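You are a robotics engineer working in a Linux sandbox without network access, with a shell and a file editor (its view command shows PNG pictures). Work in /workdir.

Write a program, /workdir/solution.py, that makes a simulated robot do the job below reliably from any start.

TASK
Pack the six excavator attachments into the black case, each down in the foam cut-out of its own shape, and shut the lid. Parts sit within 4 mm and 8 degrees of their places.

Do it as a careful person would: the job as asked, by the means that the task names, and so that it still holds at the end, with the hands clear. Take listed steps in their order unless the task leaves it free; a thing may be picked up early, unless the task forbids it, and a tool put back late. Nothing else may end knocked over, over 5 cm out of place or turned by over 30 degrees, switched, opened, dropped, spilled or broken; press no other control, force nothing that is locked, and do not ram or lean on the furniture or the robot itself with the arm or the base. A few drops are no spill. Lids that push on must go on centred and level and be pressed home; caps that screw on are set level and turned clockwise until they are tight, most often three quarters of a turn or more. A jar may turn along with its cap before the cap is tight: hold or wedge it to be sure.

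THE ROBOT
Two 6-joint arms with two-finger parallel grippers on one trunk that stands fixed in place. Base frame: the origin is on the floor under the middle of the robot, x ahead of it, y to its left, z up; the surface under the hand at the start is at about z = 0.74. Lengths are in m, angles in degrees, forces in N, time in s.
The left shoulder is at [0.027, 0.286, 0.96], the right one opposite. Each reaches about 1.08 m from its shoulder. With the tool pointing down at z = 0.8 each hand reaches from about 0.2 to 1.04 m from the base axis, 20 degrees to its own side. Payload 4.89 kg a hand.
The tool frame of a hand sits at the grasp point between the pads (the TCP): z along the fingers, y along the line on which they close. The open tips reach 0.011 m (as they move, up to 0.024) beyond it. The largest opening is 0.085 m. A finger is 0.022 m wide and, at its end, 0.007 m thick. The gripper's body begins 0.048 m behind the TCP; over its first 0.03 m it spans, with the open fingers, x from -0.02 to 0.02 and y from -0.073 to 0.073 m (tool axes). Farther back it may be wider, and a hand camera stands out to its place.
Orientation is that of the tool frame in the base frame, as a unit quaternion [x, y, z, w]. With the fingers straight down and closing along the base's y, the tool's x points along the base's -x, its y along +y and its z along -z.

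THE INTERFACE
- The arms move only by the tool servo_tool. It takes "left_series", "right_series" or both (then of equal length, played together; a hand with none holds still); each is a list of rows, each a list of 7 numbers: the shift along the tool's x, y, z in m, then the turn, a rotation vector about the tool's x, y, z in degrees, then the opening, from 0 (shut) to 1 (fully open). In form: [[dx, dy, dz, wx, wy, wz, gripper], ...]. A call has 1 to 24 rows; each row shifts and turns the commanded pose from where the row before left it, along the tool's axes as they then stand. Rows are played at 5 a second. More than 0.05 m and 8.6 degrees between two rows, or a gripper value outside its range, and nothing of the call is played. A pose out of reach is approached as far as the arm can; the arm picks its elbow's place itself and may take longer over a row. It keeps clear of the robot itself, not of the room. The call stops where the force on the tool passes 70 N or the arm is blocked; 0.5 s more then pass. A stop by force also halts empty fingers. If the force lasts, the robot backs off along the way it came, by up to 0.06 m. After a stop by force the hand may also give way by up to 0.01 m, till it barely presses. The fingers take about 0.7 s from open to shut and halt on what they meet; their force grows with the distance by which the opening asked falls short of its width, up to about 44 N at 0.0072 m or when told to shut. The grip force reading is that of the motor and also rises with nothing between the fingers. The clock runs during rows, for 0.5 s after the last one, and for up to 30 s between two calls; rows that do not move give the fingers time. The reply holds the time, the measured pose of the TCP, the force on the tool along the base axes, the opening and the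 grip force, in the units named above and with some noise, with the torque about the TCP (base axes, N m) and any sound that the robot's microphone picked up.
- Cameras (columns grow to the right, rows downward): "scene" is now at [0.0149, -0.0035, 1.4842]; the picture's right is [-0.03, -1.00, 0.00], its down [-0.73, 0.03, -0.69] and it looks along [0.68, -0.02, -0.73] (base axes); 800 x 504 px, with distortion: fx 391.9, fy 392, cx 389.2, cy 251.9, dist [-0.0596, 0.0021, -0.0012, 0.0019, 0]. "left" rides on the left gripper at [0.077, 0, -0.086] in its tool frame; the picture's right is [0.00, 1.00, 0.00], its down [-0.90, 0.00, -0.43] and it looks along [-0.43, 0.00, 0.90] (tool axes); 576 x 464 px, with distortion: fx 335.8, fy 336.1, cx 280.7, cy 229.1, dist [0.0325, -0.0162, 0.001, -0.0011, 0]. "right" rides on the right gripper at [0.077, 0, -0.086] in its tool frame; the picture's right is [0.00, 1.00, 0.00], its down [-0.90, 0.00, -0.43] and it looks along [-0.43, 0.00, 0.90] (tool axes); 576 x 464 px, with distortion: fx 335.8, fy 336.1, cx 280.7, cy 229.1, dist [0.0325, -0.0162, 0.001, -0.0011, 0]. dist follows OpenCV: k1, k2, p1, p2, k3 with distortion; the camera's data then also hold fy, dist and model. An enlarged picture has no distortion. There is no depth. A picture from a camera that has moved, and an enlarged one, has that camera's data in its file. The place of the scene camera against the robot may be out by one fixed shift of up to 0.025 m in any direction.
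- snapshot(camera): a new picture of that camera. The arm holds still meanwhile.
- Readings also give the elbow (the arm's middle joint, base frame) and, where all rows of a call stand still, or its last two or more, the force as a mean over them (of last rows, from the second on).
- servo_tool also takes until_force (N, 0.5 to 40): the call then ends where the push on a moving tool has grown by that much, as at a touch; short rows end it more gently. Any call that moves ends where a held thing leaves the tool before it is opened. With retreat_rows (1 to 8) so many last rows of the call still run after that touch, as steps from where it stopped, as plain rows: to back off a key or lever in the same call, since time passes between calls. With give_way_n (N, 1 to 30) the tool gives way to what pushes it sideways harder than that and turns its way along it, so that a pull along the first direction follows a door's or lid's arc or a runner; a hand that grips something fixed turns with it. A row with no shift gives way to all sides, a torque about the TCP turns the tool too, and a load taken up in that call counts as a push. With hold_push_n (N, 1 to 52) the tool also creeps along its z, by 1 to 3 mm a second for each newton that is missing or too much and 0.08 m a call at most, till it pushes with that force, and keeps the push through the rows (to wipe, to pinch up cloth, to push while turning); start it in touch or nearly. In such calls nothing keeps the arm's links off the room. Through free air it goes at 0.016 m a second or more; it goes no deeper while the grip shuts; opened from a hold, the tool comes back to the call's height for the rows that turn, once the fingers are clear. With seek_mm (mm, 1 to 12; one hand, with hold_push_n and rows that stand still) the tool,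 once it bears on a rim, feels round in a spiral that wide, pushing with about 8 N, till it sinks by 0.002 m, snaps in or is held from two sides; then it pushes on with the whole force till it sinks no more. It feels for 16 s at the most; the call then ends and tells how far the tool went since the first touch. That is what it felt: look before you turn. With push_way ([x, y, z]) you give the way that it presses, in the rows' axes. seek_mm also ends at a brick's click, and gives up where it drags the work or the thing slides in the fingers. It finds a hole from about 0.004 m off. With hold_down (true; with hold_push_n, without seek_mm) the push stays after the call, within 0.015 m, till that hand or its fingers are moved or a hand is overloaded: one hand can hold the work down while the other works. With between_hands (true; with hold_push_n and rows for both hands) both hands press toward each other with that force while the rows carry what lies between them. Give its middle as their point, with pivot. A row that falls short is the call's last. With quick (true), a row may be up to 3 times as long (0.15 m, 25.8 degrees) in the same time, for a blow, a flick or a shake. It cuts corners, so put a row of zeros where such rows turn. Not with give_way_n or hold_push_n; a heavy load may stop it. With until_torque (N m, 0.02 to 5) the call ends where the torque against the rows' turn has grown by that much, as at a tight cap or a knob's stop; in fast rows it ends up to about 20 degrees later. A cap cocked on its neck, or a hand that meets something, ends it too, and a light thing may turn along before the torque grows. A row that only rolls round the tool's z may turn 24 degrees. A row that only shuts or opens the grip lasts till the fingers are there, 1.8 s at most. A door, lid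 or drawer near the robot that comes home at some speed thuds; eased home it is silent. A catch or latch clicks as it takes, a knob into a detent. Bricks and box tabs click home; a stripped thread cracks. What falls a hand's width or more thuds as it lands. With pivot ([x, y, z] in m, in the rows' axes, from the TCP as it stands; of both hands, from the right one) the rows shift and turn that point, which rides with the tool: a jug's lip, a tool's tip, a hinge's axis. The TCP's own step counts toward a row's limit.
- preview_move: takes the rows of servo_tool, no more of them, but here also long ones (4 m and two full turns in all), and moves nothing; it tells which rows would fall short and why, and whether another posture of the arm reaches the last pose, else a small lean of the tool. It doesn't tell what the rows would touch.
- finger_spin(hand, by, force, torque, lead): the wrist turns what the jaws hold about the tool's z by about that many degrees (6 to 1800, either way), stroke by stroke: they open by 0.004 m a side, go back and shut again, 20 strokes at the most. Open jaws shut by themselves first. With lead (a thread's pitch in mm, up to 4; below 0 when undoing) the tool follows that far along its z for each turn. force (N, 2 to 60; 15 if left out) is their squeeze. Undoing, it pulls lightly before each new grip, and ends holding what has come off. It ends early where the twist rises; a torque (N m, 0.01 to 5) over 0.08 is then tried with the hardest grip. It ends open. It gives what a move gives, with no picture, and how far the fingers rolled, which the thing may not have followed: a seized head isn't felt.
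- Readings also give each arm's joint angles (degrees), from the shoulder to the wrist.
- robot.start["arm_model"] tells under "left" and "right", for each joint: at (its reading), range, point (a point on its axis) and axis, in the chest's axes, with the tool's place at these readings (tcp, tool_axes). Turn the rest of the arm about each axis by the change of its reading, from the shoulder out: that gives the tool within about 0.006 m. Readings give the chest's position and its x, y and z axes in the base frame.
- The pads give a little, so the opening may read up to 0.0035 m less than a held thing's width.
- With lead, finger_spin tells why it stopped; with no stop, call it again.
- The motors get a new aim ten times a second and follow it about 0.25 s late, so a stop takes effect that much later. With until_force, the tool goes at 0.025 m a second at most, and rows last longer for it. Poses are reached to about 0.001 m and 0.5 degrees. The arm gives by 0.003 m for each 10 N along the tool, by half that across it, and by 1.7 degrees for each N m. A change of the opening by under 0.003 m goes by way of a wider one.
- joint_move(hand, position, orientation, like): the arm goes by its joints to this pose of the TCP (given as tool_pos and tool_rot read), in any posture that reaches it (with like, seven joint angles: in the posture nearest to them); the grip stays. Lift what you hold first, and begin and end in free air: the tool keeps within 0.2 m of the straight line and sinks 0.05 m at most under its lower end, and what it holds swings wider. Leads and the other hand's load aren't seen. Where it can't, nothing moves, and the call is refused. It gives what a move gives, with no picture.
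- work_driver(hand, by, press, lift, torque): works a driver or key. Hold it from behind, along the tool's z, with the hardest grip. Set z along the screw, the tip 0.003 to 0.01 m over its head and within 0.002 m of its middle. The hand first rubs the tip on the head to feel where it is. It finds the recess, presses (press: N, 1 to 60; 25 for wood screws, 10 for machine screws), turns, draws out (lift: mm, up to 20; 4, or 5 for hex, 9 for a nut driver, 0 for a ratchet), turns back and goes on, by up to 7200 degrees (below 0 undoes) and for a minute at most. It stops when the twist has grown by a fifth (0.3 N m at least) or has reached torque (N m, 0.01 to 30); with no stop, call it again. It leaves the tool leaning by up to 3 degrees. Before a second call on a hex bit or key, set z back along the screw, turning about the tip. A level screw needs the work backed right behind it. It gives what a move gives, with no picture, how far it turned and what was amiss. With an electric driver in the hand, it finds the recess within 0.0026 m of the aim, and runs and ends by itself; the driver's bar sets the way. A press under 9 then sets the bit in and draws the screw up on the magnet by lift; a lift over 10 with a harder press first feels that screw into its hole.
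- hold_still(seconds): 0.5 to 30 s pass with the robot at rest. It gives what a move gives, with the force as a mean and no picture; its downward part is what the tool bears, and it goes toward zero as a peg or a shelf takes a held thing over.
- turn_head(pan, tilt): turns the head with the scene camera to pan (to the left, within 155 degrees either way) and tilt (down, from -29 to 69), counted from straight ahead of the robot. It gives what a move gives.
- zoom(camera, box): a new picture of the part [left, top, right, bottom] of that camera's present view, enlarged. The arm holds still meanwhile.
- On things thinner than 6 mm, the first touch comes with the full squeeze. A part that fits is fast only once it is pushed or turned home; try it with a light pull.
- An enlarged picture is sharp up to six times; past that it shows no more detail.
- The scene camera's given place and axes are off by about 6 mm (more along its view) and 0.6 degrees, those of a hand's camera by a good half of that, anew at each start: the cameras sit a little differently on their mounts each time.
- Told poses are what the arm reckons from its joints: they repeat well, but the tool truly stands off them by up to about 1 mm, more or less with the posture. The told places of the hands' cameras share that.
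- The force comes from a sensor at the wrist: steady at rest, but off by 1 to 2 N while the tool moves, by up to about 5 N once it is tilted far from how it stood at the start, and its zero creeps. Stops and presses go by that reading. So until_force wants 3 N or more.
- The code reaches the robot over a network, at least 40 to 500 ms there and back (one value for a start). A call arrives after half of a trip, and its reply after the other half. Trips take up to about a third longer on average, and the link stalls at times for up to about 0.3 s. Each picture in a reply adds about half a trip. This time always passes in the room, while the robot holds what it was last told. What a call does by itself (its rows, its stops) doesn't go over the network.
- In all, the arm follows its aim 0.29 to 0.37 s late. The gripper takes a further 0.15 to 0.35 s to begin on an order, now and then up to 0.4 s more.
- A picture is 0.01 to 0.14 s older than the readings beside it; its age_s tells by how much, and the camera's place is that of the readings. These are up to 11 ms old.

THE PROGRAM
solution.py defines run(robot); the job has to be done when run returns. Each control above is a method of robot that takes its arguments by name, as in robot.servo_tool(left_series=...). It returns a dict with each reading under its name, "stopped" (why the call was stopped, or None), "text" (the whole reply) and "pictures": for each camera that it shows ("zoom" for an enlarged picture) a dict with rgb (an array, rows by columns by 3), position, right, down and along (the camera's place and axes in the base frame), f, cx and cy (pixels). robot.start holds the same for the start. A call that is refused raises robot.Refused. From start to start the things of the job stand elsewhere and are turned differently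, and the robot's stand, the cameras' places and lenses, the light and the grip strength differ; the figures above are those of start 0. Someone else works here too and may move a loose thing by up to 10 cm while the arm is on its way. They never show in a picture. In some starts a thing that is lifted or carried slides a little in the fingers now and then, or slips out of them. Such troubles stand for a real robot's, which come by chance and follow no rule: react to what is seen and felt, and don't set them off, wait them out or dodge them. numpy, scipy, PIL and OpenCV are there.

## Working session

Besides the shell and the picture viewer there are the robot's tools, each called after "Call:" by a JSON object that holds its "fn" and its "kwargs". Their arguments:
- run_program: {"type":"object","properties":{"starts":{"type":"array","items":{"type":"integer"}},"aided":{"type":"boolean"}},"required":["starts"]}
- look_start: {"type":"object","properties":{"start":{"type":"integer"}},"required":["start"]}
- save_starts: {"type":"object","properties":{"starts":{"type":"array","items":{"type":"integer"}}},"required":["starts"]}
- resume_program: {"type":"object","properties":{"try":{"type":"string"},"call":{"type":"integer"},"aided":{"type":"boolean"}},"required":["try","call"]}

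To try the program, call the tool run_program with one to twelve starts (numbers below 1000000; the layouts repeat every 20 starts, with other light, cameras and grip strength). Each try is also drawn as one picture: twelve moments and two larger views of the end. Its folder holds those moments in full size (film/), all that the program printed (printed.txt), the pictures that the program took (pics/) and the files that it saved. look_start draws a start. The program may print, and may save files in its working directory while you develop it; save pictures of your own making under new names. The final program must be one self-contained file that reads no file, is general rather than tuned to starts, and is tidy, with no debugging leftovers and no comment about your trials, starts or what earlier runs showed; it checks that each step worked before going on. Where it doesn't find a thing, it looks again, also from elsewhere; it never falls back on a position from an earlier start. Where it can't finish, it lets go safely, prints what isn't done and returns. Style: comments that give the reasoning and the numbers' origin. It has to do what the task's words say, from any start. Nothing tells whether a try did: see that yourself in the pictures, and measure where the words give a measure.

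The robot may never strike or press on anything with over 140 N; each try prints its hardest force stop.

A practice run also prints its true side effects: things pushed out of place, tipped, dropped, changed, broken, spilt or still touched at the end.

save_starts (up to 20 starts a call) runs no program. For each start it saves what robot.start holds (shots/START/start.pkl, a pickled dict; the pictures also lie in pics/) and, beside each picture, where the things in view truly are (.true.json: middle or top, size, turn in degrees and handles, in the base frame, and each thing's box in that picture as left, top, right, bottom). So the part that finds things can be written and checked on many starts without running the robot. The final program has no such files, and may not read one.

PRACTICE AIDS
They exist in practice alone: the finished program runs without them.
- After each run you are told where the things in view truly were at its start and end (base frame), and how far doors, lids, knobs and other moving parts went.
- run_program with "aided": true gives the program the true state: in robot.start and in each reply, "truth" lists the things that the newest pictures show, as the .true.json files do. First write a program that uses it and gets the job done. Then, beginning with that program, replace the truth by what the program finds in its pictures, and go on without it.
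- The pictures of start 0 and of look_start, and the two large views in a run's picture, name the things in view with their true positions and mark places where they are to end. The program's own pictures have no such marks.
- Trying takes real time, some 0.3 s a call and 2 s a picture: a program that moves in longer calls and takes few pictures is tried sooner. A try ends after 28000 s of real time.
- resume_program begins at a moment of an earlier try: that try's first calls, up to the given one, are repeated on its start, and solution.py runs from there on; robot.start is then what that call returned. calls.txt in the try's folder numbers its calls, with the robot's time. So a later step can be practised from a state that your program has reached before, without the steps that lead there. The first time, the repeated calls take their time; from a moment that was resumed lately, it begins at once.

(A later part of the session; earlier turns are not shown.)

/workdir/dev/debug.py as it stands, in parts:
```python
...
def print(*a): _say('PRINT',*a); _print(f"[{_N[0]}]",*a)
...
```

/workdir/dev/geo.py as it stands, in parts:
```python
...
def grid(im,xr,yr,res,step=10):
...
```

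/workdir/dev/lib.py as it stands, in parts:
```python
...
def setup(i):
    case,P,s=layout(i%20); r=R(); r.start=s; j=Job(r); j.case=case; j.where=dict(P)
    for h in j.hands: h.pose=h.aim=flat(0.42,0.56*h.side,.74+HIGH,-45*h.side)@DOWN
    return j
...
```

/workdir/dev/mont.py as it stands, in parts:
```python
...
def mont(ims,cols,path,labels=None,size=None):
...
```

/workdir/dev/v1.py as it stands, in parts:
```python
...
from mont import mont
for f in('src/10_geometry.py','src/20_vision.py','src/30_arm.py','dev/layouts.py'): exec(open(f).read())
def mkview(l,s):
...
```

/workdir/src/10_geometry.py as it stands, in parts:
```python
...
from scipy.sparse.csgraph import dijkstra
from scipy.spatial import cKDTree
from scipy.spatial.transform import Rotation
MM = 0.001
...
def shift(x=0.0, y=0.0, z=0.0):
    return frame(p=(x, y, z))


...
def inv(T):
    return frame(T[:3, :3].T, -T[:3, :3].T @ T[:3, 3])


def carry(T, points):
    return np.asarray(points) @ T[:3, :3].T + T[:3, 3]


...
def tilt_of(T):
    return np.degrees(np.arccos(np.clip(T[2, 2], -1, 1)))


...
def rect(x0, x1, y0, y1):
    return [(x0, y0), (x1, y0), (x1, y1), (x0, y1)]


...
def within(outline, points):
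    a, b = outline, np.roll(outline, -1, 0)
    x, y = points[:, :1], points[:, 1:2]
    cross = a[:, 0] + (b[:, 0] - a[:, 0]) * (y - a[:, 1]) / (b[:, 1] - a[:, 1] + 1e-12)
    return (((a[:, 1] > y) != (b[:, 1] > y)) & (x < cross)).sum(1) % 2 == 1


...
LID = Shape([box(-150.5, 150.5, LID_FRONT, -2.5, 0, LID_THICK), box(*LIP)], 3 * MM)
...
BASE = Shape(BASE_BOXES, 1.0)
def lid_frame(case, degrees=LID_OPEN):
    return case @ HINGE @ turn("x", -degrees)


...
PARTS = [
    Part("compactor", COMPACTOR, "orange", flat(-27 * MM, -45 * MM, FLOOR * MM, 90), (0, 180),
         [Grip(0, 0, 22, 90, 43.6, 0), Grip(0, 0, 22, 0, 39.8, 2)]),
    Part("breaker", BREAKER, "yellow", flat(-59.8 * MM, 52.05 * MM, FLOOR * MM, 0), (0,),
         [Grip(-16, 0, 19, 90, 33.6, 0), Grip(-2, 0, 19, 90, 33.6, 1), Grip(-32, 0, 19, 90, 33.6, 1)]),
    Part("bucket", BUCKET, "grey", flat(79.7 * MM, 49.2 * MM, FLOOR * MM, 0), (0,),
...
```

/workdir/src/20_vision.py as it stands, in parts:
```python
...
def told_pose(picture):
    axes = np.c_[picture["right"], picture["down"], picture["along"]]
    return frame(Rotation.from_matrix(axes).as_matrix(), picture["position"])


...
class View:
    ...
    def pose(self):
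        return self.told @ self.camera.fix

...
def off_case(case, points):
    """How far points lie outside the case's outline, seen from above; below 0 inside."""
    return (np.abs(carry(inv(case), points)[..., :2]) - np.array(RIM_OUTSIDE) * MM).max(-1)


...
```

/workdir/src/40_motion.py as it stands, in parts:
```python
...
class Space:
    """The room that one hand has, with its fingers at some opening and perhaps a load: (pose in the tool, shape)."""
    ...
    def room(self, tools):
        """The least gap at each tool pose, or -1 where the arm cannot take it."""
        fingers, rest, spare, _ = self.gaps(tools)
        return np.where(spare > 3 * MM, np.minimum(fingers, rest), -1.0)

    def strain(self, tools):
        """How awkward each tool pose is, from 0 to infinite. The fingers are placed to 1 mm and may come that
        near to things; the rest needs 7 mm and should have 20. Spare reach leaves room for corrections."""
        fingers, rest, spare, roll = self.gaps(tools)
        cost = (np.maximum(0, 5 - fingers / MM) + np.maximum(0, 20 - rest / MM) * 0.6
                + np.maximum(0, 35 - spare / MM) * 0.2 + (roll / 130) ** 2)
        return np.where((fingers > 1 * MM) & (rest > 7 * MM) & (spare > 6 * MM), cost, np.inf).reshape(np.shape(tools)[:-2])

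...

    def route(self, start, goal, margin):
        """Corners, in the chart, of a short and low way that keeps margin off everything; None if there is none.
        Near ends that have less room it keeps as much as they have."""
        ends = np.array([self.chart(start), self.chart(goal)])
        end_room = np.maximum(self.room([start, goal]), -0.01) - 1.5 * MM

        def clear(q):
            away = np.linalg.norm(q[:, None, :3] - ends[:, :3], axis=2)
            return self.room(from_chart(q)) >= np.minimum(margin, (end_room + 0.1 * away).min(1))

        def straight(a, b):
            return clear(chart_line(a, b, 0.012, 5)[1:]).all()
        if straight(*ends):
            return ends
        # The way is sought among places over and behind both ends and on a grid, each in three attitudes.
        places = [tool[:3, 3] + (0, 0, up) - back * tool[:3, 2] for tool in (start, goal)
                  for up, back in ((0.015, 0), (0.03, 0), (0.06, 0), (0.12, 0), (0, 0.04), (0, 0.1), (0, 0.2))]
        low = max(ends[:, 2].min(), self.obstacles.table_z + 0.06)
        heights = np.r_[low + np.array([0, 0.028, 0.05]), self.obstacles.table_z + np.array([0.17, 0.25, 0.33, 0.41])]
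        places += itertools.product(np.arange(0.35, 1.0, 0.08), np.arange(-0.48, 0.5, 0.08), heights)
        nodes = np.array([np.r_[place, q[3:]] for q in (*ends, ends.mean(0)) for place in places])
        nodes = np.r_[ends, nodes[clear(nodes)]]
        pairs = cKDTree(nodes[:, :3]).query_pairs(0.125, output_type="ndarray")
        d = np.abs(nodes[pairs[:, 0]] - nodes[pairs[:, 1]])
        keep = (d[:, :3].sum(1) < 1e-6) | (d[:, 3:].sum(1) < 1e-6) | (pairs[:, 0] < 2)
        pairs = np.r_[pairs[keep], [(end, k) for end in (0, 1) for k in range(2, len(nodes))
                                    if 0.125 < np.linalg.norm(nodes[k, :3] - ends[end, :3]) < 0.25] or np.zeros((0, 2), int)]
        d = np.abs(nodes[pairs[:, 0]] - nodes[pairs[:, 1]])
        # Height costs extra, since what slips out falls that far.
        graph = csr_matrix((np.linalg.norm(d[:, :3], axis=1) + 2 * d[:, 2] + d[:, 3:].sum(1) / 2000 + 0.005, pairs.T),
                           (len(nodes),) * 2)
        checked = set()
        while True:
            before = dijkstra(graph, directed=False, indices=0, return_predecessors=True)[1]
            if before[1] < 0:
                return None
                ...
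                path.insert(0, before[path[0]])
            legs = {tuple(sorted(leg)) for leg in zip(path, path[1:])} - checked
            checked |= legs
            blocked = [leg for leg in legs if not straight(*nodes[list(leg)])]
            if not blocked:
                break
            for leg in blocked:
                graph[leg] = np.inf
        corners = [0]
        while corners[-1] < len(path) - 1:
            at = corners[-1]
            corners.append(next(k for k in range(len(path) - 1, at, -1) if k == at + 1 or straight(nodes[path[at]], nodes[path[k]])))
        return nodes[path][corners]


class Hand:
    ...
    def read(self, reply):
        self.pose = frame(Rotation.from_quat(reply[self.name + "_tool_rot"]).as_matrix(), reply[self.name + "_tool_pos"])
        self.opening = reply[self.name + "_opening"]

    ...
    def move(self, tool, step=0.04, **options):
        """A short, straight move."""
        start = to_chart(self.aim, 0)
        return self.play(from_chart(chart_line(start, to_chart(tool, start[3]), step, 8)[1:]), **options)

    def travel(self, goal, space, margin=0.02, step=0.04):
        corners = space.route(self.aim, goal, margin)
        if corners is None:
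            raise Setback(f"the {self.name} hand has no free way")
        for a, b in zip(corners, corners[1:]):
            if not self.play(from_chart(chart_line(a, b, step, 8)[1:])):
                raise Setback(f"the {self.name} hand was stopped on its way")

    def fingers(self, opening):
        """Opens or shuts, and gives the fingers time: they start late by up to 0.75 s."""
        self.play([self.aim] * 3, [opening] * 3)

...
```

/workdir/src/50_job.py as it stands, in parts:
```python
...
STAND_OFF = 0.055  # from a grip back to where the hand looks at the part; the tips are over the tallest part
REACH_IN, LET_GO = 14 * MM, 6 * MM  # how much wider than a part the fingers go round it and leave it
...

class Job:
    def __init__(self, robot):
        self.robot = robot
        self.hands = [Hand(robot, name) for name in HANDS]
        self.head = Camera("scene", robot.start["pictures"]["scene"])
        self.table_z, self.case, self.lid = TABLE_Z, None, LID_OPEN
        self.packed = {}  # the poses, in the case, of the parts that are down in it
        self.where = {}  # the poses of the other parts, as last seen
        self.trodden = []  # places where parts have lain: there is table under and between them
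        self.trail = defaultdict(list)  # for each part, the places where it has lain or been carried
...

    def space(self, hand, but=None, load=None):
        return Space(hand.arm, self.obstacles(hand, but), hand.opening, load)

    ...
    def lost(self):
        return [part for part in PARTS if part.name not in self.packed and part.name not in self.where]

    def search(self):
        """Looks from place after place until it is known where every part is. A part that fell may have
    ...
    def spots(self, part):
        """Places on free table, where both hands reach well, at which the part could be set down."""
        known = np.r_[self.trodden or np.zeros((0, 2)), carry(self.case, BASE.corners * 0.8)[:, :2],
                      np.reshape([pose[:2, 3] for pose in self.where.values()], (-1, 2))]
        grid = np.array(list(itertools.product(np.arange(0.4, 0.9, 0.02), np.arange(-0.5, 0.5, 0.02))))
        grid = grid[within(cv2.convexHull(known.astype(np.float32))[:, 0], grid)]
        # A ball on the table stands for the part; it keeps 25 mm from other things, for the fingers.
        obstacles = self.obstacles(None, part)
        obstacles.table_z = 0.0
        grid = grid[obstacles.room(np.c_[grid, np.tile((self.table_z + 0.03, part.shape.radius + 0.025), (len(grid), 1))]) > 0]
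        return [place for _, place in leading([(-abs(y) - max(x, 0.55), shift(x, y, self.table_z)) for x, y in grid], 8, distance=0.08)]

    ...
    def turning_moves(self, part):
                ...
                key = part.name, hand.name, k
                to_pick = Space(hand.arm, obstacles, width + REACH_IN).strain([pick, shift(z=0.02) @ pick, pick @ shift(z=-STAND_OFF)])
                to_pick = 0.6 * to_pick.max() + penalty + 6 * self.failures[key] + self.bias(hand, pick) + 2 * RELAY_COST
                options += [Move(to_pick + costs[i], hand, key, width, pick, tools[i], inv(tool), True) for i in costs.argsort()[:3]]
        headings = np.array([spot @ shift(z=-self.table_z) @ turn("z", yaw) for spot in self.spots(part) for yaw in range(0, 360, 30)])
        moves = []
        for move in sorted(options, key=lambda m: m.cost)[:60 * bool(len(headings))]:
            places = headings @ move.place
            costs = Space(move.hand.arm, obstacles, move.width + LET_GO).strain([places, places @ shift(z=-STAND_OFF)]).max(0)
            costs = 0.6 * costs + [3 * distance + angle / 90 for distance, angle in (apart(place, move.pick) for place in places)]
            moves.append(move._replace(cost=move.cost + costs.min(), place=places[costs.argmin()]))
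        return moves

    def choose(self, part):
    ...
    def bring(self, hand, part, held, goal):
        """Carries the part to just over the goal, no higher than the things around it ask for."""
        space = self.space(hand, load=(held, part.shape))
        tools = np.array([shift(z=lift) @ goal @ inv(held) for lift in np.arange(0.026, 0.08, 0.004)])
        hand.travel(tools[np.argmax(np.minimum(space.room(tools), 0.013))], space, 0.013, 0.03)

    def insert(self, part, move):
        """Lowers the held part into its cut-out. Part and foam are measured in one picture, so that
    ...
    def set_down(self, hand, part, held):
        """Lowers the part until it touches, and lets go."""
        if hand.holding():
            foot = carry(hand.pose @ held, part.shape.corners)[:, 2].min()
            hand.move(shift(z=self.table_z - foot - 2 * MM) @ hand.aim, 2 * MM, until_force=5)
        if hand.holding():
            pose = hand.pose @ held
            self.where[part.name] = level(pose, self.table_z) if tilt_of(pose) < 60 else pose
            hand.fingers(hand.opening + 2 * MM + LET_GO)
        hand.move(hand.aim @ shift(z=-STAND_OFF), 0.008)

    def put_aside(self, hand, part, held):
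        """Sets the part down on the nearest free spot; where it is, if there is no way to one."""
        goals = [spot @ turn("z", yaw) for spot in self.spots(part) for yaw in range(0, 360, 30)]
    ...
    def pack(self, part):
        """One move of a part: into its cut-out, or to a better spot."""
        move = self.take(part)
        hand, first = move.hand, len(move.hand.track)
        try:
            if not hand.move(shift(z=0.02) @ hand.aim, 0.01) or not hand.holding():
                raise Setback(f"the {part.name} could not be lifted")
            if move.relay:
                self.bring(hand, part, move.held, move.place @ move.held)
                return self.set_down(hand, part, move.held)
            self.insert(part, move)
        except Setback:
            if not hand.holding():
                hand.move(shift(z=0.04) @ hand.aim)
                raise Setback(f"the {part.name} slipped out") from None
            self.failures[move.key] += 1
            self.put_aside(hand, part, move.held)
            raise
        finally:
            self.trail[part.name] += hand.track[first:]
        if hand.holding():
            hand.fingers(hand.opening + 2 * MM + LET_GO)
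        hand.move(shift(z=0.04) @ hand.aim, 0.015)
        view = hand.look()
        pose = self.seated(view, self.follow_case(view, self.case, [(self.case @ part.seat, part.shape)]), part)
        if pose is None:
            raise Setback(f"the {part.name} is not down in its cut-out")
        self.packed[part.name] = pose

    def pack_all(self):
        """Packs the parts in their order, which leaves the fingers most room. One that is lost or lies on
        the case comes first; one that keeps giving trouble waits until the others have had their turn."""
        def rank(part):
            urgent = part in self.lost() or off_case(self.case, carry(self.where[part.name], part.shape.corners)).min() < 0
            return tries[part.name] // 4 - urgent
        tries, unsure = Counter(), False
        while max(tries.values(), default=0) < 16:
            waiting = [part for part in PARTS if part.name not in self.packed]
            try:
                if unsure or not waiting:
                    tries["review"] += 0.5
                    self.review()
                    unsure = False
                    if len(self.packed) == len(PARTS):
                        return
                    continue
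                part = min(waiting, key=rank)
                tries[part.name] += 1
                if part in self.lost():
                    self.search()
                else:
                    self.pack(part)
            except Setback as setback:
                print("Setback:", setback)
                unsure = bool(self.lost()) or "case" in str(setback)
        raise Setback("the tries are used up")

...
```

View /workdir/tmp/v.png

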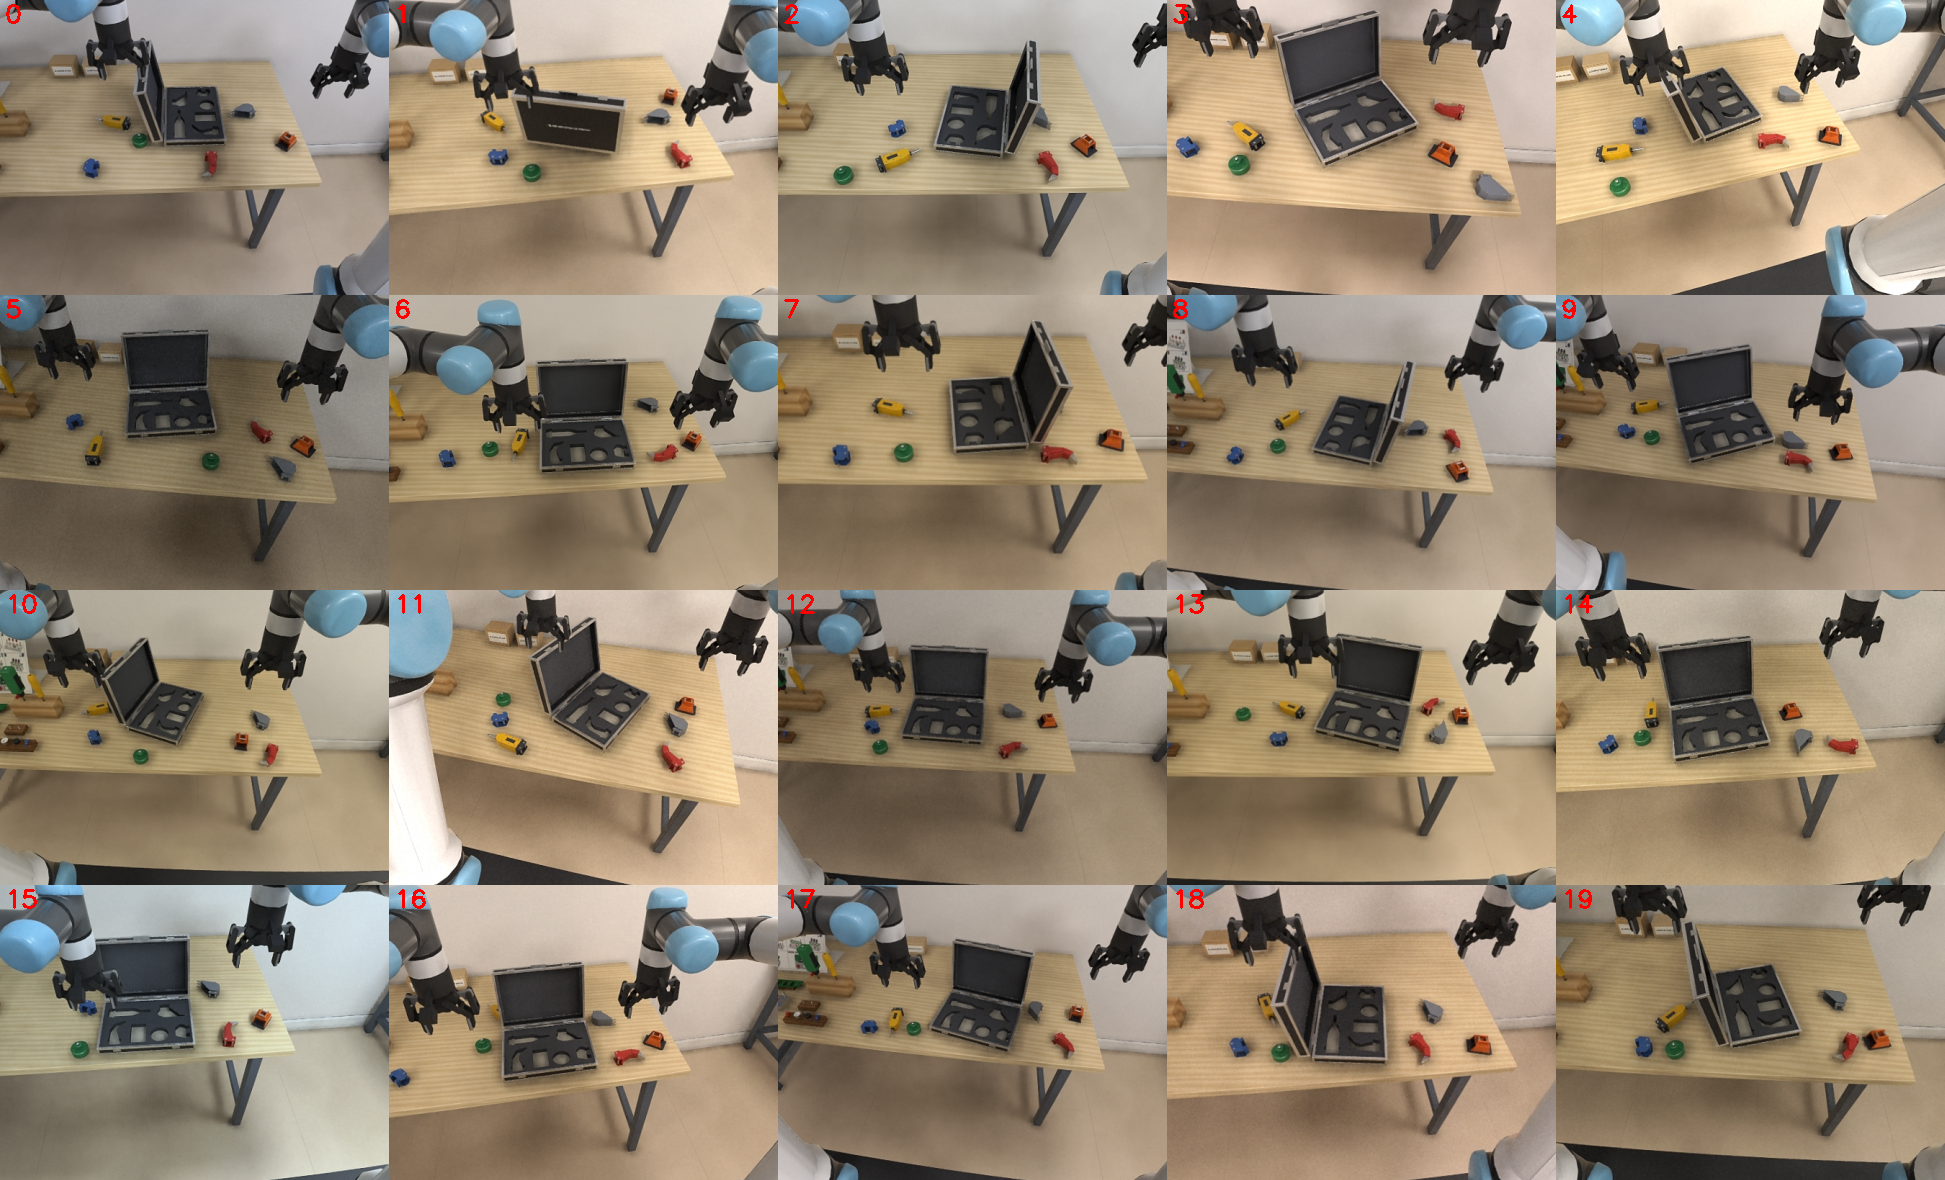

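```bash
cd /workdir && cp -r src src_v3 && python3 - <<'E'
import re
def sub(f,a,b):
    s=open(f).read(); assert s.count(a)==1,(f,a,s.count(a)); open(f,'w').write(s.replace(a,b))
m='src/40_motion.py'; j='src/50_job.py'
sub('src/10_geometry.py','from scipy.spatial import cKDTree','from scipy.spatial import ConvexHull, cKDTree')
sub(m,'''    def route(self, start, goal, margin):
        """Corners, in the chart, of a short and low way that keeps margin off everything; None if there is none.
        Near ends that have less room it keeps as much as they have."""
''','''    def route(self, start, goal, margin, hazard=None):
        """Corners, in the chart, of a short and low way that keeps margin off everything; None if there is none.
        Near ends that have less room it keeps as much as they have. hazard weights its length by where it runs."""
''')
sub(m,'''        if straight(*ends):
            return ends
''','''
        def cost(a, b):
            d = np.abs(a - b)
            weight = hazard(np.linspace(a, b, 11)[1:-1, ..., :3]).mean(0) if hazard else 1
            return weight * np.linalg.norm(d[..., :3], axis=-1) + 2 * d[..., 2] + d[..., 3:].sum(-1) / 2000 + 0.005
        if not hazard and straight(*ends):
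            return ends
''')
sub(m,'''        d = np.abs(nodes[pairs[:, 0]] - nodes[pairs[:, 1]])
        # Height costs extra, since what slips out falls that far.
        graph = csr_matrix((np.linalg.norm(d[:, :3], axis=1) + 2 * d[:, 2] + d[:, 3:].sum(1) / 2000 + 0.005, pairs.T),
                           (len(nodes),) * 2)
''','''        graph = csr_matrix((cost(*nodes[pairs.T]), pairs.T), (len(nodes),) * 2)
''')
sub(m,'''        corners = [0]
        while corners[-1] < len(path) - 1:
            at = corners[-1]
            corners.append(next(k for k in range(len(path) - 1, at, -1) if k == at + 1 or straight(nodes[path[at]], nodes[path[k]])))
        return nodes[path][corners]
''','''        path, corners = nodes[path], [0]
        spent = np.r_[0, np.cumsum(cost(path[:-1], path[1:]))]
        while corners[-1] < len(path) - 1:
            at = corners[-1]
            corners.append(next(k for k in range(len(path) - 1, at, -1) if k == at + 1 or (
                cost(path[at], path[k]) < spent[k] - spent[at] and straight(path[at], path[k]))))
        return path[corners]
''')
sub(m,'''    def travel(self, goal, space, margin=0.02, step=0.04):
        corners = space.route(self.aim, goal, margin)
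''','''    def travel(self, goal, space, margin=0.02, step=0.04, hazard=None):
        corners = space.route(self.aim, goal, margin, hazard)
''')
sub(j,'''    def space(self, hand, but=None, load=None):''','''    def inland(self, points):
        """How far points lie inside what must be table: the ground between the case and the places where
        parts have lain, and behind the case. The table's near edge may run right in front of them."""
        known = [*self.trodden, *(pose[:2, 3] for pose in self.where.values()), *carry(self.case, BASE.corners)[:, :2],
                 self.case[:2, 3] + (0.45, 0)]
        sides = ConvexHull(known).equations
        return -(points[..., :2] @ sides[:, :2].T + sides[:, 2]).max(-1)

    def hazard(self, points):
        """How bad it is to lose a part at these places, from 1 up. It bounces some 6 cm, and farther from higher
        up, so it may leave the table near an edge; and on the case's rim it topples."""
        height = np.maximum(0, points[..., 2] - self.table_z - 0.08)
        return (1 + 8 * np.clip(1 - self.inland(points) / 0.06, 0, 3) + 30 * height
                + 2 * (np.abs(off_case(self.case, points)) < 0.025))

    def space(self, hand, but=None, load=None):''')
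sub(j,'''        known = np.r_[self.trodden or np.zeros((0, 2)), carry(self.case, BASE.corners * 0.8)[:, :2],
                      np.reshape([pose[:2, 3] for pose in self.where.values()], (-1, 2))]
''','')
sub(j,'''        grid = grid[within(cv2.convexHull(known.astype(np.float32))[:, 0], grid)]
''','''        grid = grid[self.inland(grid) > 0]
''')
sub(j,'space, 0.013, 0.03)','space, 0.013, 0.03, self.hazard)')
sub(j,'''class Job:
''','''def nudged(tools, held):
    """Where the hand goes when it has let go of a part that stands on an edge: level, the way that the part's
    top has to go. If the part leans back on a finger, that pushes it over."""
    moved = tools.copy()
    moved[..., :2, 3] -= 0.03 * (tools @ held)[..., :2, 2]
    return moved


class Job:
''')
sub(j,'''            costs = Space(move.hand.arm, obstacles, move.width + LET_GO).strain([places, places @ shift(z=-STAND_OFF)]).max(0)
''','''            stages = [places, nudged(places, move.held), nudged(places, move.held) @ shift(z=-STAND_OFF)]
            costs = Space(move.hand.arm, obstacles, move.width + LET_GO).strain(stages).max(0)
''')
sub(j,'''            hand.fingers(hand.opening + 2 * MM + LET_GO)
        hand.move(hand.aim @ shift(z=-STAND_OFF), 0.008)
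''','''            hand.fingers(hand.opening + 2 * MM + LET_GO)
            if tilt_of(pose) > 15:
                hand.move(nudged(hand.aim, held), 4 * MM, until_force=5)
        hand.move(hand.aim @ shift(z=-STAND_OFF), 0.008)
''')
sub(j,'''            if move.relay:
                self.bring(''','''            if move.relay:
                self.failures[move.key] += 0.5  # should the part end up as it was, another way is tried
                self.bring(''')
sub(j,'''                if part in self.lost():
                    self.search()
''','''                if part in self.lost():
                    self.search()
                    tries[part.name] += 4 * (part in self.lost())  # three searches in vain are enough
''')
E
cat > dev/t9.py <<'E'
exec(open('dev/lib.py').read())
ims=[]
for i in map(int,sys.argv[1:]):
    j=setup(i); todo=list(PARTS); n=0; im=np.full((520,760,3),255,np.uint8)
    px=lambda P:np.round(np.c_[380-np.asarray(P)[:,1]*650,520-(np.asarray(P)[:,0]-.3)*650]).astype(np.int32)
    g=np.array([(1.1-r/650,(380-c)/650,.8) for r in range(520) for c in range(760)]); im[:]=(255-np.clip(j.hazard(g)*5,0,90)).reshape(520,760,1)
    cv2.polylines(im,[px(carry(j.case,np.c_[np.array(rect(-.15,.15,-.105,.105)),np.zeros(4)]))],True,(0,0,0),1)
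    cv2.polylines(im,[cv2.convexHull(px(carry(lid_frame(j.case),LID.corners)))],True,(0,0,0),2)
    cols=dict(orange=(255,120,0),yellow=(190,170,0),grey=(80,80,80),red=(255,0,0),blue=(0,0,255),green=(0,160,0)); txt=[]
    while todo and n<16:
        part=todo.pop(0); n+=1
        try: m=j.choose(part)
        except Setback: todo.append(part); continue
        h=m.hand; j.trodden.append(j.where.pop(part.name)[:2,3])
        h.opening=m.width; sp=j.space(h,None,(m.held,part.shape))
        tools=np.array([shift(z=l)@m.place for l in np.arange(0.026,0.08,0.004)]); g=tools[np.argmax(np.minimum(sp.room(tools),0.013))]
        a=sp.route(shift(z=.02)@m.pick,g,0.013); t0=time.time(); b=sp.route(shift(z=.02)@m.pick,g,0.013,j.hazard); dt=time.time()-t0
        cv2.polylines(im,[px(a)],False,cols[part.colour],1); cv2.polylines(im,[px(b)],False,cols[part.colour],3)
        txt.append(f"{part.name[:4]} h{(a[:,2].max()-.74)*1000:.0f}/{(b[:,2].max()-.74)*1000:.0f} n{len(b)} {dt:.1f}s")
        if m.relay: j.where[part.name]=m.place@m.held; todo.insert(0,part)
        else: j.packed[part.name]=part.seat
    print(i,'|'.join(txt),flush=True); ims.append(im)
mont(ims,3,'tmp/v.png',sys.argv[1:],(608,416))
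E
python3 dev/t9.py 0 1 2 6 8 14 15 18 19
```

```text
0 comp h92/114 n3 0.8s|brea h92/92 n6 1.4s|buck h89/89 n3 0.6s|ripp h102/112 n3 0.8s|coup h112/112 n6 1.0s|magn h123/123 n8 1.6s
1 comp h92/92 n4 0.7s|buck h92/92 n4 0.5s|ripp h90/90 n4 0.7s|coup h69/113 n4 1.1s|coup h113/250 n6 1.0s|magn h123/250 n6 0.7s|brea h68/68 n4 1.0s|brea h93/330 n6 1.1s
2 comp h94/330 n6 0.7s|brea h92/92 n5 0.9s|buck h89/89 n6 0.9s|buck h88/88 n4 0.5s|ripp h68/112 n7 1.0s|ripp h114/114 n6 0.9s|coup h89/89 n4 0.5s|magn h108/108 n6 0.6s
6 comp h92/92 n4 0.6s|brea h92/92 n4 0.8s|buck h88/88 n4 0.6s|ripp h112/112 n5 0.8s|coup h111/111 n5 0.9s|magn h123/121 n6 0.7s
8 comp h94/330 n5 0.7s|brea h90/90 n4 0.8s|buck h90/330 n6 0.9s|ripp h69/69 n3 0.5s|ripp h113/330 n6 1.1s|coup h89/111 n6 0.6s|magn h108/108 n4 0.6s
14 comp h92/92 n3 0.6s|brea h114/114 n5 1.1s|buck h88/88 n4 0.5s|ripp h100/112 n5 0.7s|coup h111/111 n6 0.7s|magn h133/133 n4 0.6s
15 comp h92/92 n4 0.6s|brea h92/92 n6 2.0s|buck h88/88 n4 0.7s|ripp h90/112 n5 0.7s|coup h113/113 n6 0.9s|magn h121/121 n5 0.8s
18 comp h92/92 n4 0.6s|brea h92/114 n7 1.1s|buck h88/88 n3 0.5s|ripp h90/100 n4 0.7s|coup h67/330 n6 0.7s|coup h89/89 n4 0.6s|magn h123/330 n5 1.3s
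19 comp h92/92 n6 0.8s|brea h113/330 n6 1.3s|buck h88/88 n3 0.6s|ripp h100/100 n4 0.6s|coup h100/330 n7 0.7s|magn h122/330 n6 0.8s
```

View /workdir/tmp/v.png

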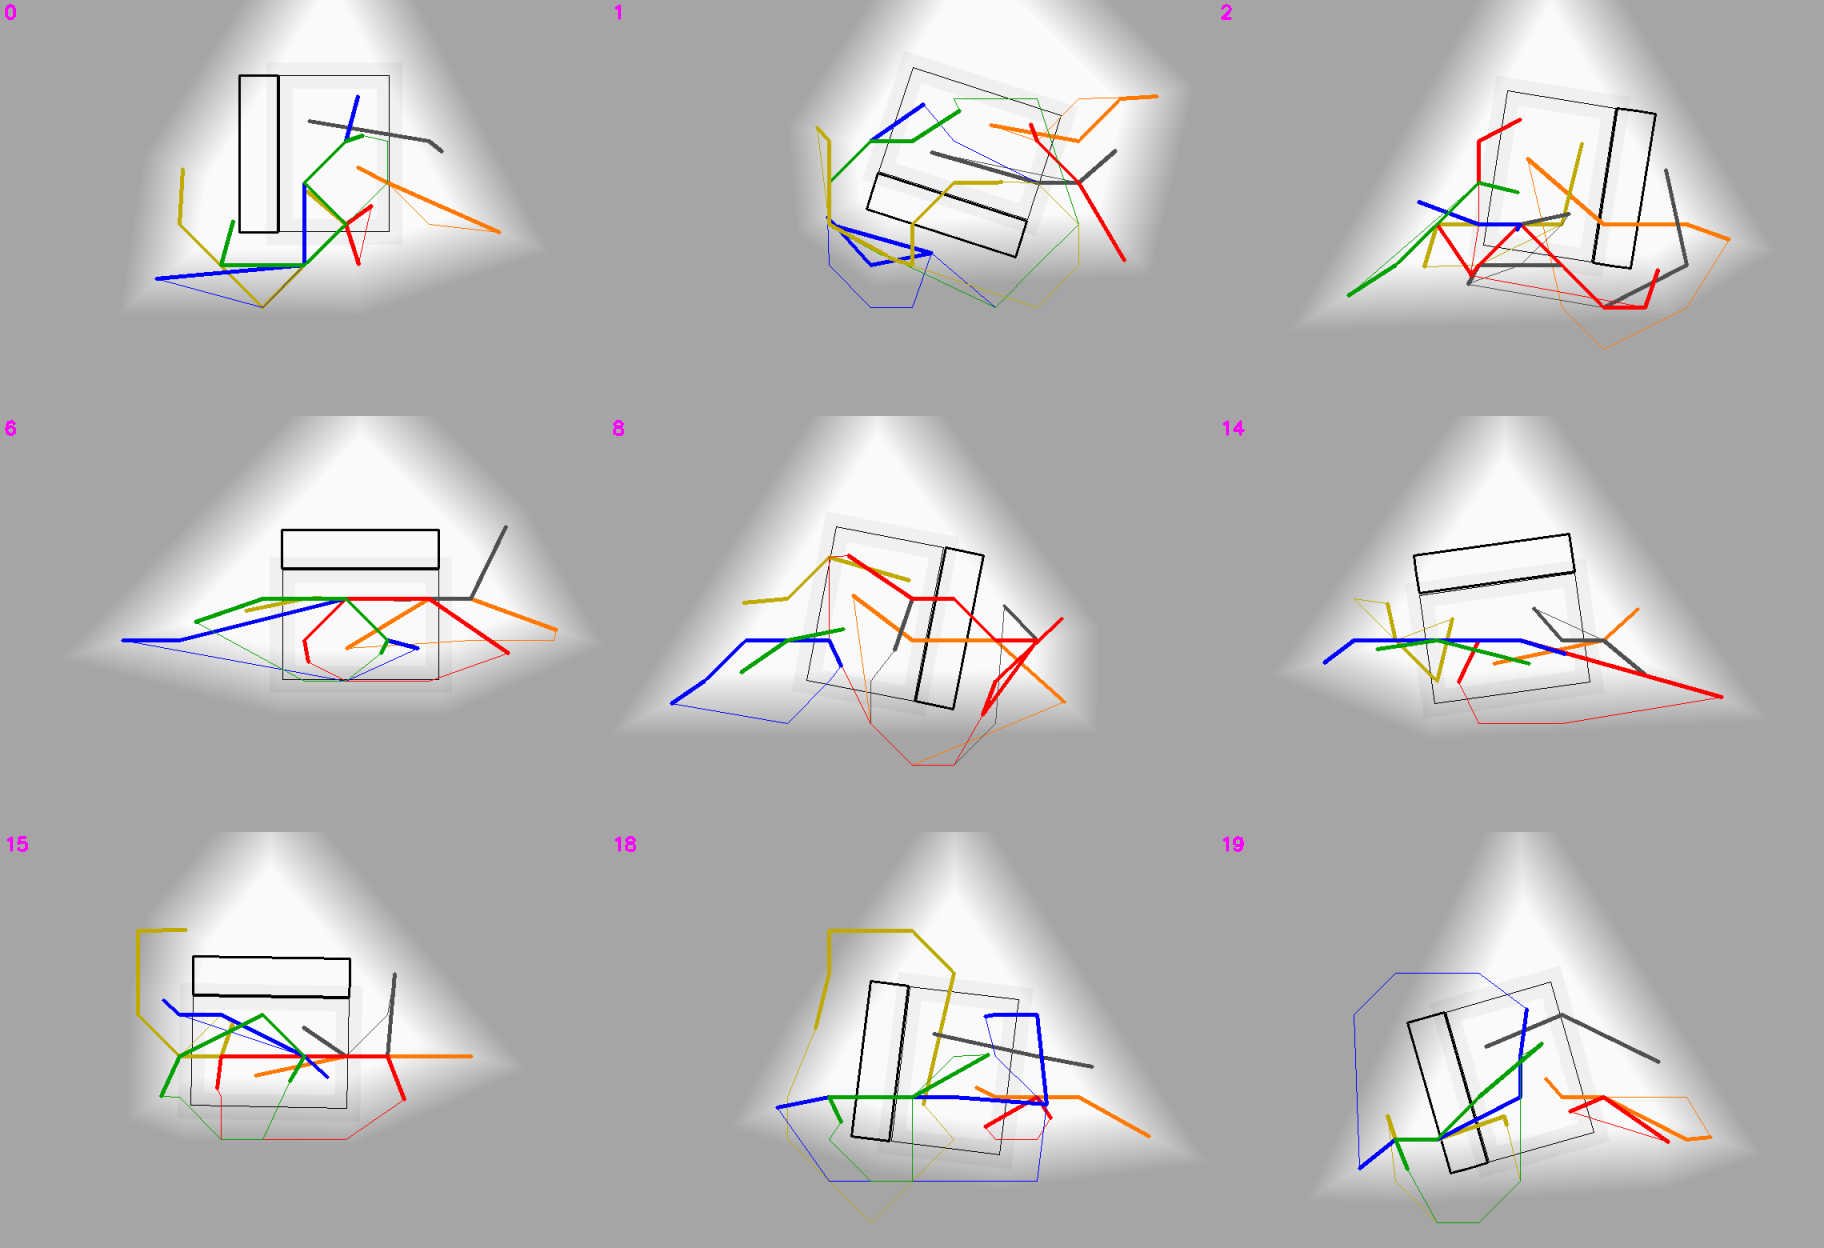

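```bash
cd /workdir && for r in 008_start7 008_start8 008_start9 009_start5 010_start1 010_start16; do echo "== $r"; grep -B4 -E "PRINT.*slipped" runs/$r/trace.txt | grep -E "servo|PRINT" | cut -c1-170; done
sed -i 's/+ 30 \* height/+ 100 * height/' src/50_job.py
python3 - <<'E'
s=open('dev/t9.py').read()
a=s.index("    g=np.array([(1.1"); b=s.index("    cv2.polylines(im,[px(carry(j.case")
s=s[:a]+'''    g=np.array([(1.1-r/650,(380-c)/650,.74) for r in range(520) for c in range(760)]); pic=j.robot.start['pictures']['scene']
    p=carry(inv(told_pose(pic)),g); xy=p[:,:2]/p[:,2:]; r2=(xy**2).sum(1,keepdims=True); k=pic.get('dist',[-.06,0]); xy=xy*(1+k[0]*r2+k[1]*r2**2)*pic['f']+(pic['cx'],pic['cy'])
    im=cv2.remap(pic['rgb'],xy.reshape(520,760,2).astype(np.float32),None,1)
'''+s[b:]
open('dev/t9.py','w').write(s)
E
python3 dev/t9.py 0 1 2 4 7 8 10 18 19
```

```text
== 008_start7
[ 29   67.1]    servo right 4 uf None pos [0.6178, -0.4268, 0.7859] F [0.3, 0.0, 0.1] op 0.0441 29.5  
[ 30   68.7]    servo right 4 uf None pos [0.6175, -0.427, 0.8057] F [0.4, 0.0, -3.5] op 0.0441 29.8  
[ 31   71.7]    servo right 10 uf None pos [0.4609, -0.2716, 0.8436] F [0.1, -0.2, -0.2] op 0.0 23.9 stopped in row 10 (right hand): the held thing left the tool; the com
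[ 32   73.2]    servo right 4 uf None pos [0.462, -0.2723, 0.8828] F [0.3, 0.3, -0.7] op 0.0 24.5  
[ 32   73.2] PRINT Setback: the compactor slipped out
== 008_start8
[129  265.8]    servo left 4 uf None pos [0.607, 0.3307, 0.8117] F [0.2, 0.4, -3.7] op 0.0216 28.6  
[130  267.6]    servo left 2 uf None pos [0.6074, 0.3309, 0.8269] F [-0.1, 0.0, -3.2] op 0.0216 28.9  
[131  269.5]    servo left 5 uf None pos [0.6695, 0.2405, 0.8506] F [0.0, 0.5, -0.2] op 0.0 23.2 stopped in row 5 (left hand): the held thing left the tool; the commanded
[132  271.1]    servo left 4 uf None pos [0.6693, 0.2403, 0.8909] F [0.2, 0.0, -0.9] op 0.0 23.4  
[132  271.1] PRINT Setback: the magnet slipped out
[145  298.0]    servo left 4 uf None pos [0.604, -0.1427, 0.7875] F [0.4, 0.2, 0.2] op 0.04 28.6  
[146  299.5]    servo left 4 uf None pos [0.6038, -0.1426, 0.8071] F [-0.1, -0.5, -3.6] op 0.04 28.9  
[147  302.8]    servo left 5 uf None pos [0.5102, -0.1602, 0.8195] F [-0.1, -0.1, -0.1] op 0.0 23.5 stopped in row 5 (left hand): the held thing left the tool; the comman
[148  304.4]    servo left 4 uf None pos [0.5101, -0.1603, 0.8601] F [0.1, 0.2, -0.7] op 0.0 23.5  
[148  304.4] PRINT Setback: the compactor slipped out
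== 008_start9
[ 66  151.8]    servo left 4 uf None pos [0.6862, -0.082, 0.7792] F [-0.4, 0.1, 0.6] op 0.0584 43.0  
[ 67  154.6]    servo left 4 uf None pos [0.6863, -0.0819, 0.799] F [-0.9, -0.2, -0.6] op 0.0 35.4 stopped in row 4 (left hand): the held thing left the tool; the command
[ 68  156.5]    servo left 4 uf None pos [0.6862, -0.0818, 0.8393] F [-0.3, 0.2, 0.3] op 0.0 35.4  
[ 68  156.5] PRINT Setback: the bucket slipped out
== 009_start5
== 010_start1
[105  247.2]    servo left 4 uf None pos [0.6828, 0.1639, 0.7818] F [-0.5, -0.3, 0.4] op 0.05 38.7  
[106  248.9]    servo left 4 uf None pos [0.6823, 0.1638, 0.8014] F [-0.8, -0.6, -1.2] op 0.05 38.2  
[107  252.3]    servo left 5 uf None pos [0.5906, 0.1608, 0.802] F [-0.7, -0.4, 0.9] op 0.0 28.3 stopped in row 5 (left hand): the held thing left the tool; the commanded
[108  253.9]    servo left 3 uf None pos [0.5902, 0.1611, 0.8421] F [-1.3, -0.4, -0.1] op 0.0 28.3  
[108  253.9] PRINT Setback: the coupler slipped out
[147  340.1]    servo right 4 uf None pos [0.6114, 0.0551, 0.794] F [-0.7, 0.3, -0.5] op 0.0218 39.4  
[148  341.9]    servo right 4 uf None pos [0.6111, 0.0549, 0.8133] F [-0.6, -0.2, -3.8] op 0.0218 38.9  
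[149  345.7]    servo right 9 uf None pos [0.5536, -0.0668, 0.8143] F [-0.5, 0.3, -1.4] op 0.0 31.8 stopped in row 7 (right hand): the held thing left the tool; the comma
[150  347.3]    servo right 3 uf None pos [0.5535, -0.0668, 0.8546] F [-0.5, -0.5, -1.5] op 0.0 31.1  
[150  347.3] PRINT Setback: the magnet slipped out
[186  431.9]    servo left 4 uf None pos [0.8545, 0.1838, 0.7831] F [-0.3, -0.8, 0.3] op 0.034 38.8  
[187  433.6]    servo left 4 uf None pos [0.8546, 0.1838, 0.8032] F [-1.4, 0.0, -0.3] op 0.0 31.5  
[188  434.6]    servo left 3 uf None pos [0.8548, 0.1843, 0.8024] F [-0.5, 0.1, 0.4] op 0.0 31.6 stopped in row 1 (left hand): the held thing left the tool; the commanded
[188  434.6] PRINT Setback: the breaker slipped out
[213  504.6]    servo right 4 uf None pos [0.5641, -0.0157, 0.7844] F [-0.5, -0.3, 0.2] op 0.034 39.0  
[214  506.3]    servo right 4 uf None pos [0.5642, -0.0156, 0.8045] F [-0.2, -0.7, -3.7] op 0.034 38.7  
[215  510.6]    servo right 9 uf None pos [0.5188, -0.2065, 0.8282] F [0.3, -0.6, 0.7] op 0.0 31.7 stopped in row 9 (right hand): the held thing left the tool; the comman
[216  512.2]    servo right 3 uf None pos [0.5188, -0.2053, 0.8682] F [0.1, 0.2, 0.6] op 0.0 31.3  
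[216  512.2] PRINT Setback: the breaker slipped out
== 010_start16
[ 51  115.1]    servo left 4 uf None pos [0.9306, 0.1286, 0.8013] F [0.6, 0.5, -2.8] op 0.0352 38.2  
[ 52  118.7]    servo left 3 uf None pos [0.9103, 0.159, 0.8013] F [0.8, -0.2, -2.0] op 0.0352 37.4  
[ 53  122.7]    servo left 24 uf None pos [0.8717, 0.1977, 0.8154] F [-0.3, 0.1, 0.2] op 0.0 27.6 stopped in row 17 (left hand): the held thing left the tool; the command
[ 54  124.0]    servo left 3 uf None pos [0.8717, 0.1977, 0.8553] F [-0.2, -0.3, 0.0] op 0.0 27.8  
[ 54  124.0] PRINT Setback: the breaker slipped out
0 comp h92/92 n5 0.8s|brea h92/92 n6 1.2s|buck h89/89 n3 0.5s|ripp h102/112 n3 0.8s|coup h112/112 n9 1.0s|magn h123/123 n8 1.4s
1 comp h92/92 n5 0.6s|buck h92/92 n4 0.5s|ripp h90/90 n5 0.7s|coup h69/113 n4 0.9s|coup h113/91 n9 1.1s|magn h123/123 n10 1.2s|brea h68/68 n4 0.9s|brea h93/93 n8 1.1s
2 comp h94/170 n8 0.8s|brea h92/92 n5 0.8s|buck h89/89 n6 0.8s|buck h88/88 n4 0.5s|ripp h68/68 n3 0.9s|ripp h114/114 n7 0.8s|coup h89/89 n4 0.6s|magn h108/108 n6 0.5s
4 comp h92/92 n4 0.6s|brea h101/101 n8 1.2s|buck h88/88 n4 0.6s|ripp h90/90 n4 0.7s|coup h67/67 n4 0.5s|coup h111/89 n7 0.8s|magn h121/108 n10 1.5s
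7 comp h94/94 n6 0.7s|brea h92/92 n6 0.7s|buck h93/93 n9 0.7s|buck h88/88 n3 0.5s|ripp h71/71 n3 0.7s|ripp h112/112 n7 1.2s|coup h89/89 n5 0.6s|magn h99/99 n5 0.5s
8 comp h94/94 n6 0.7s|brea h90/90 n4 0.8s|buck h90/90 n8 1.2s|ripp h69/69 n3 0.5s|ripp h113/100 n10 1.6s|coup h89/111 n6 0.7s|magn h108/108 n5 0.7s
10 comp h92/92 n5 0.8s|brea h92/92 n7 1.8s|buck h90/90 n4 0.6s|ripp h90/100 n3 0.7s|coup h111/111 n5 0.8s|magn h121/133 n5 0.8s
18 comp h92/92 n4 0.7s|brea h92/114 n8 1.0s|buck h88/88 n3 0.5s|ripp h90/100 n4 0.8s|coup h67/111 n6 0.8s|coup h89/89 n4 0.6s|magn h123/123 n7 1.2s
19 comp h92/92 n6 0.8s|brea h113/113 n8 1.5s|buck h88/88 n3 0.6s|ripp h100/100 n4 0.6s|coup h100/113 n9 0.8s|magn h122/122 n7 0.9s
```

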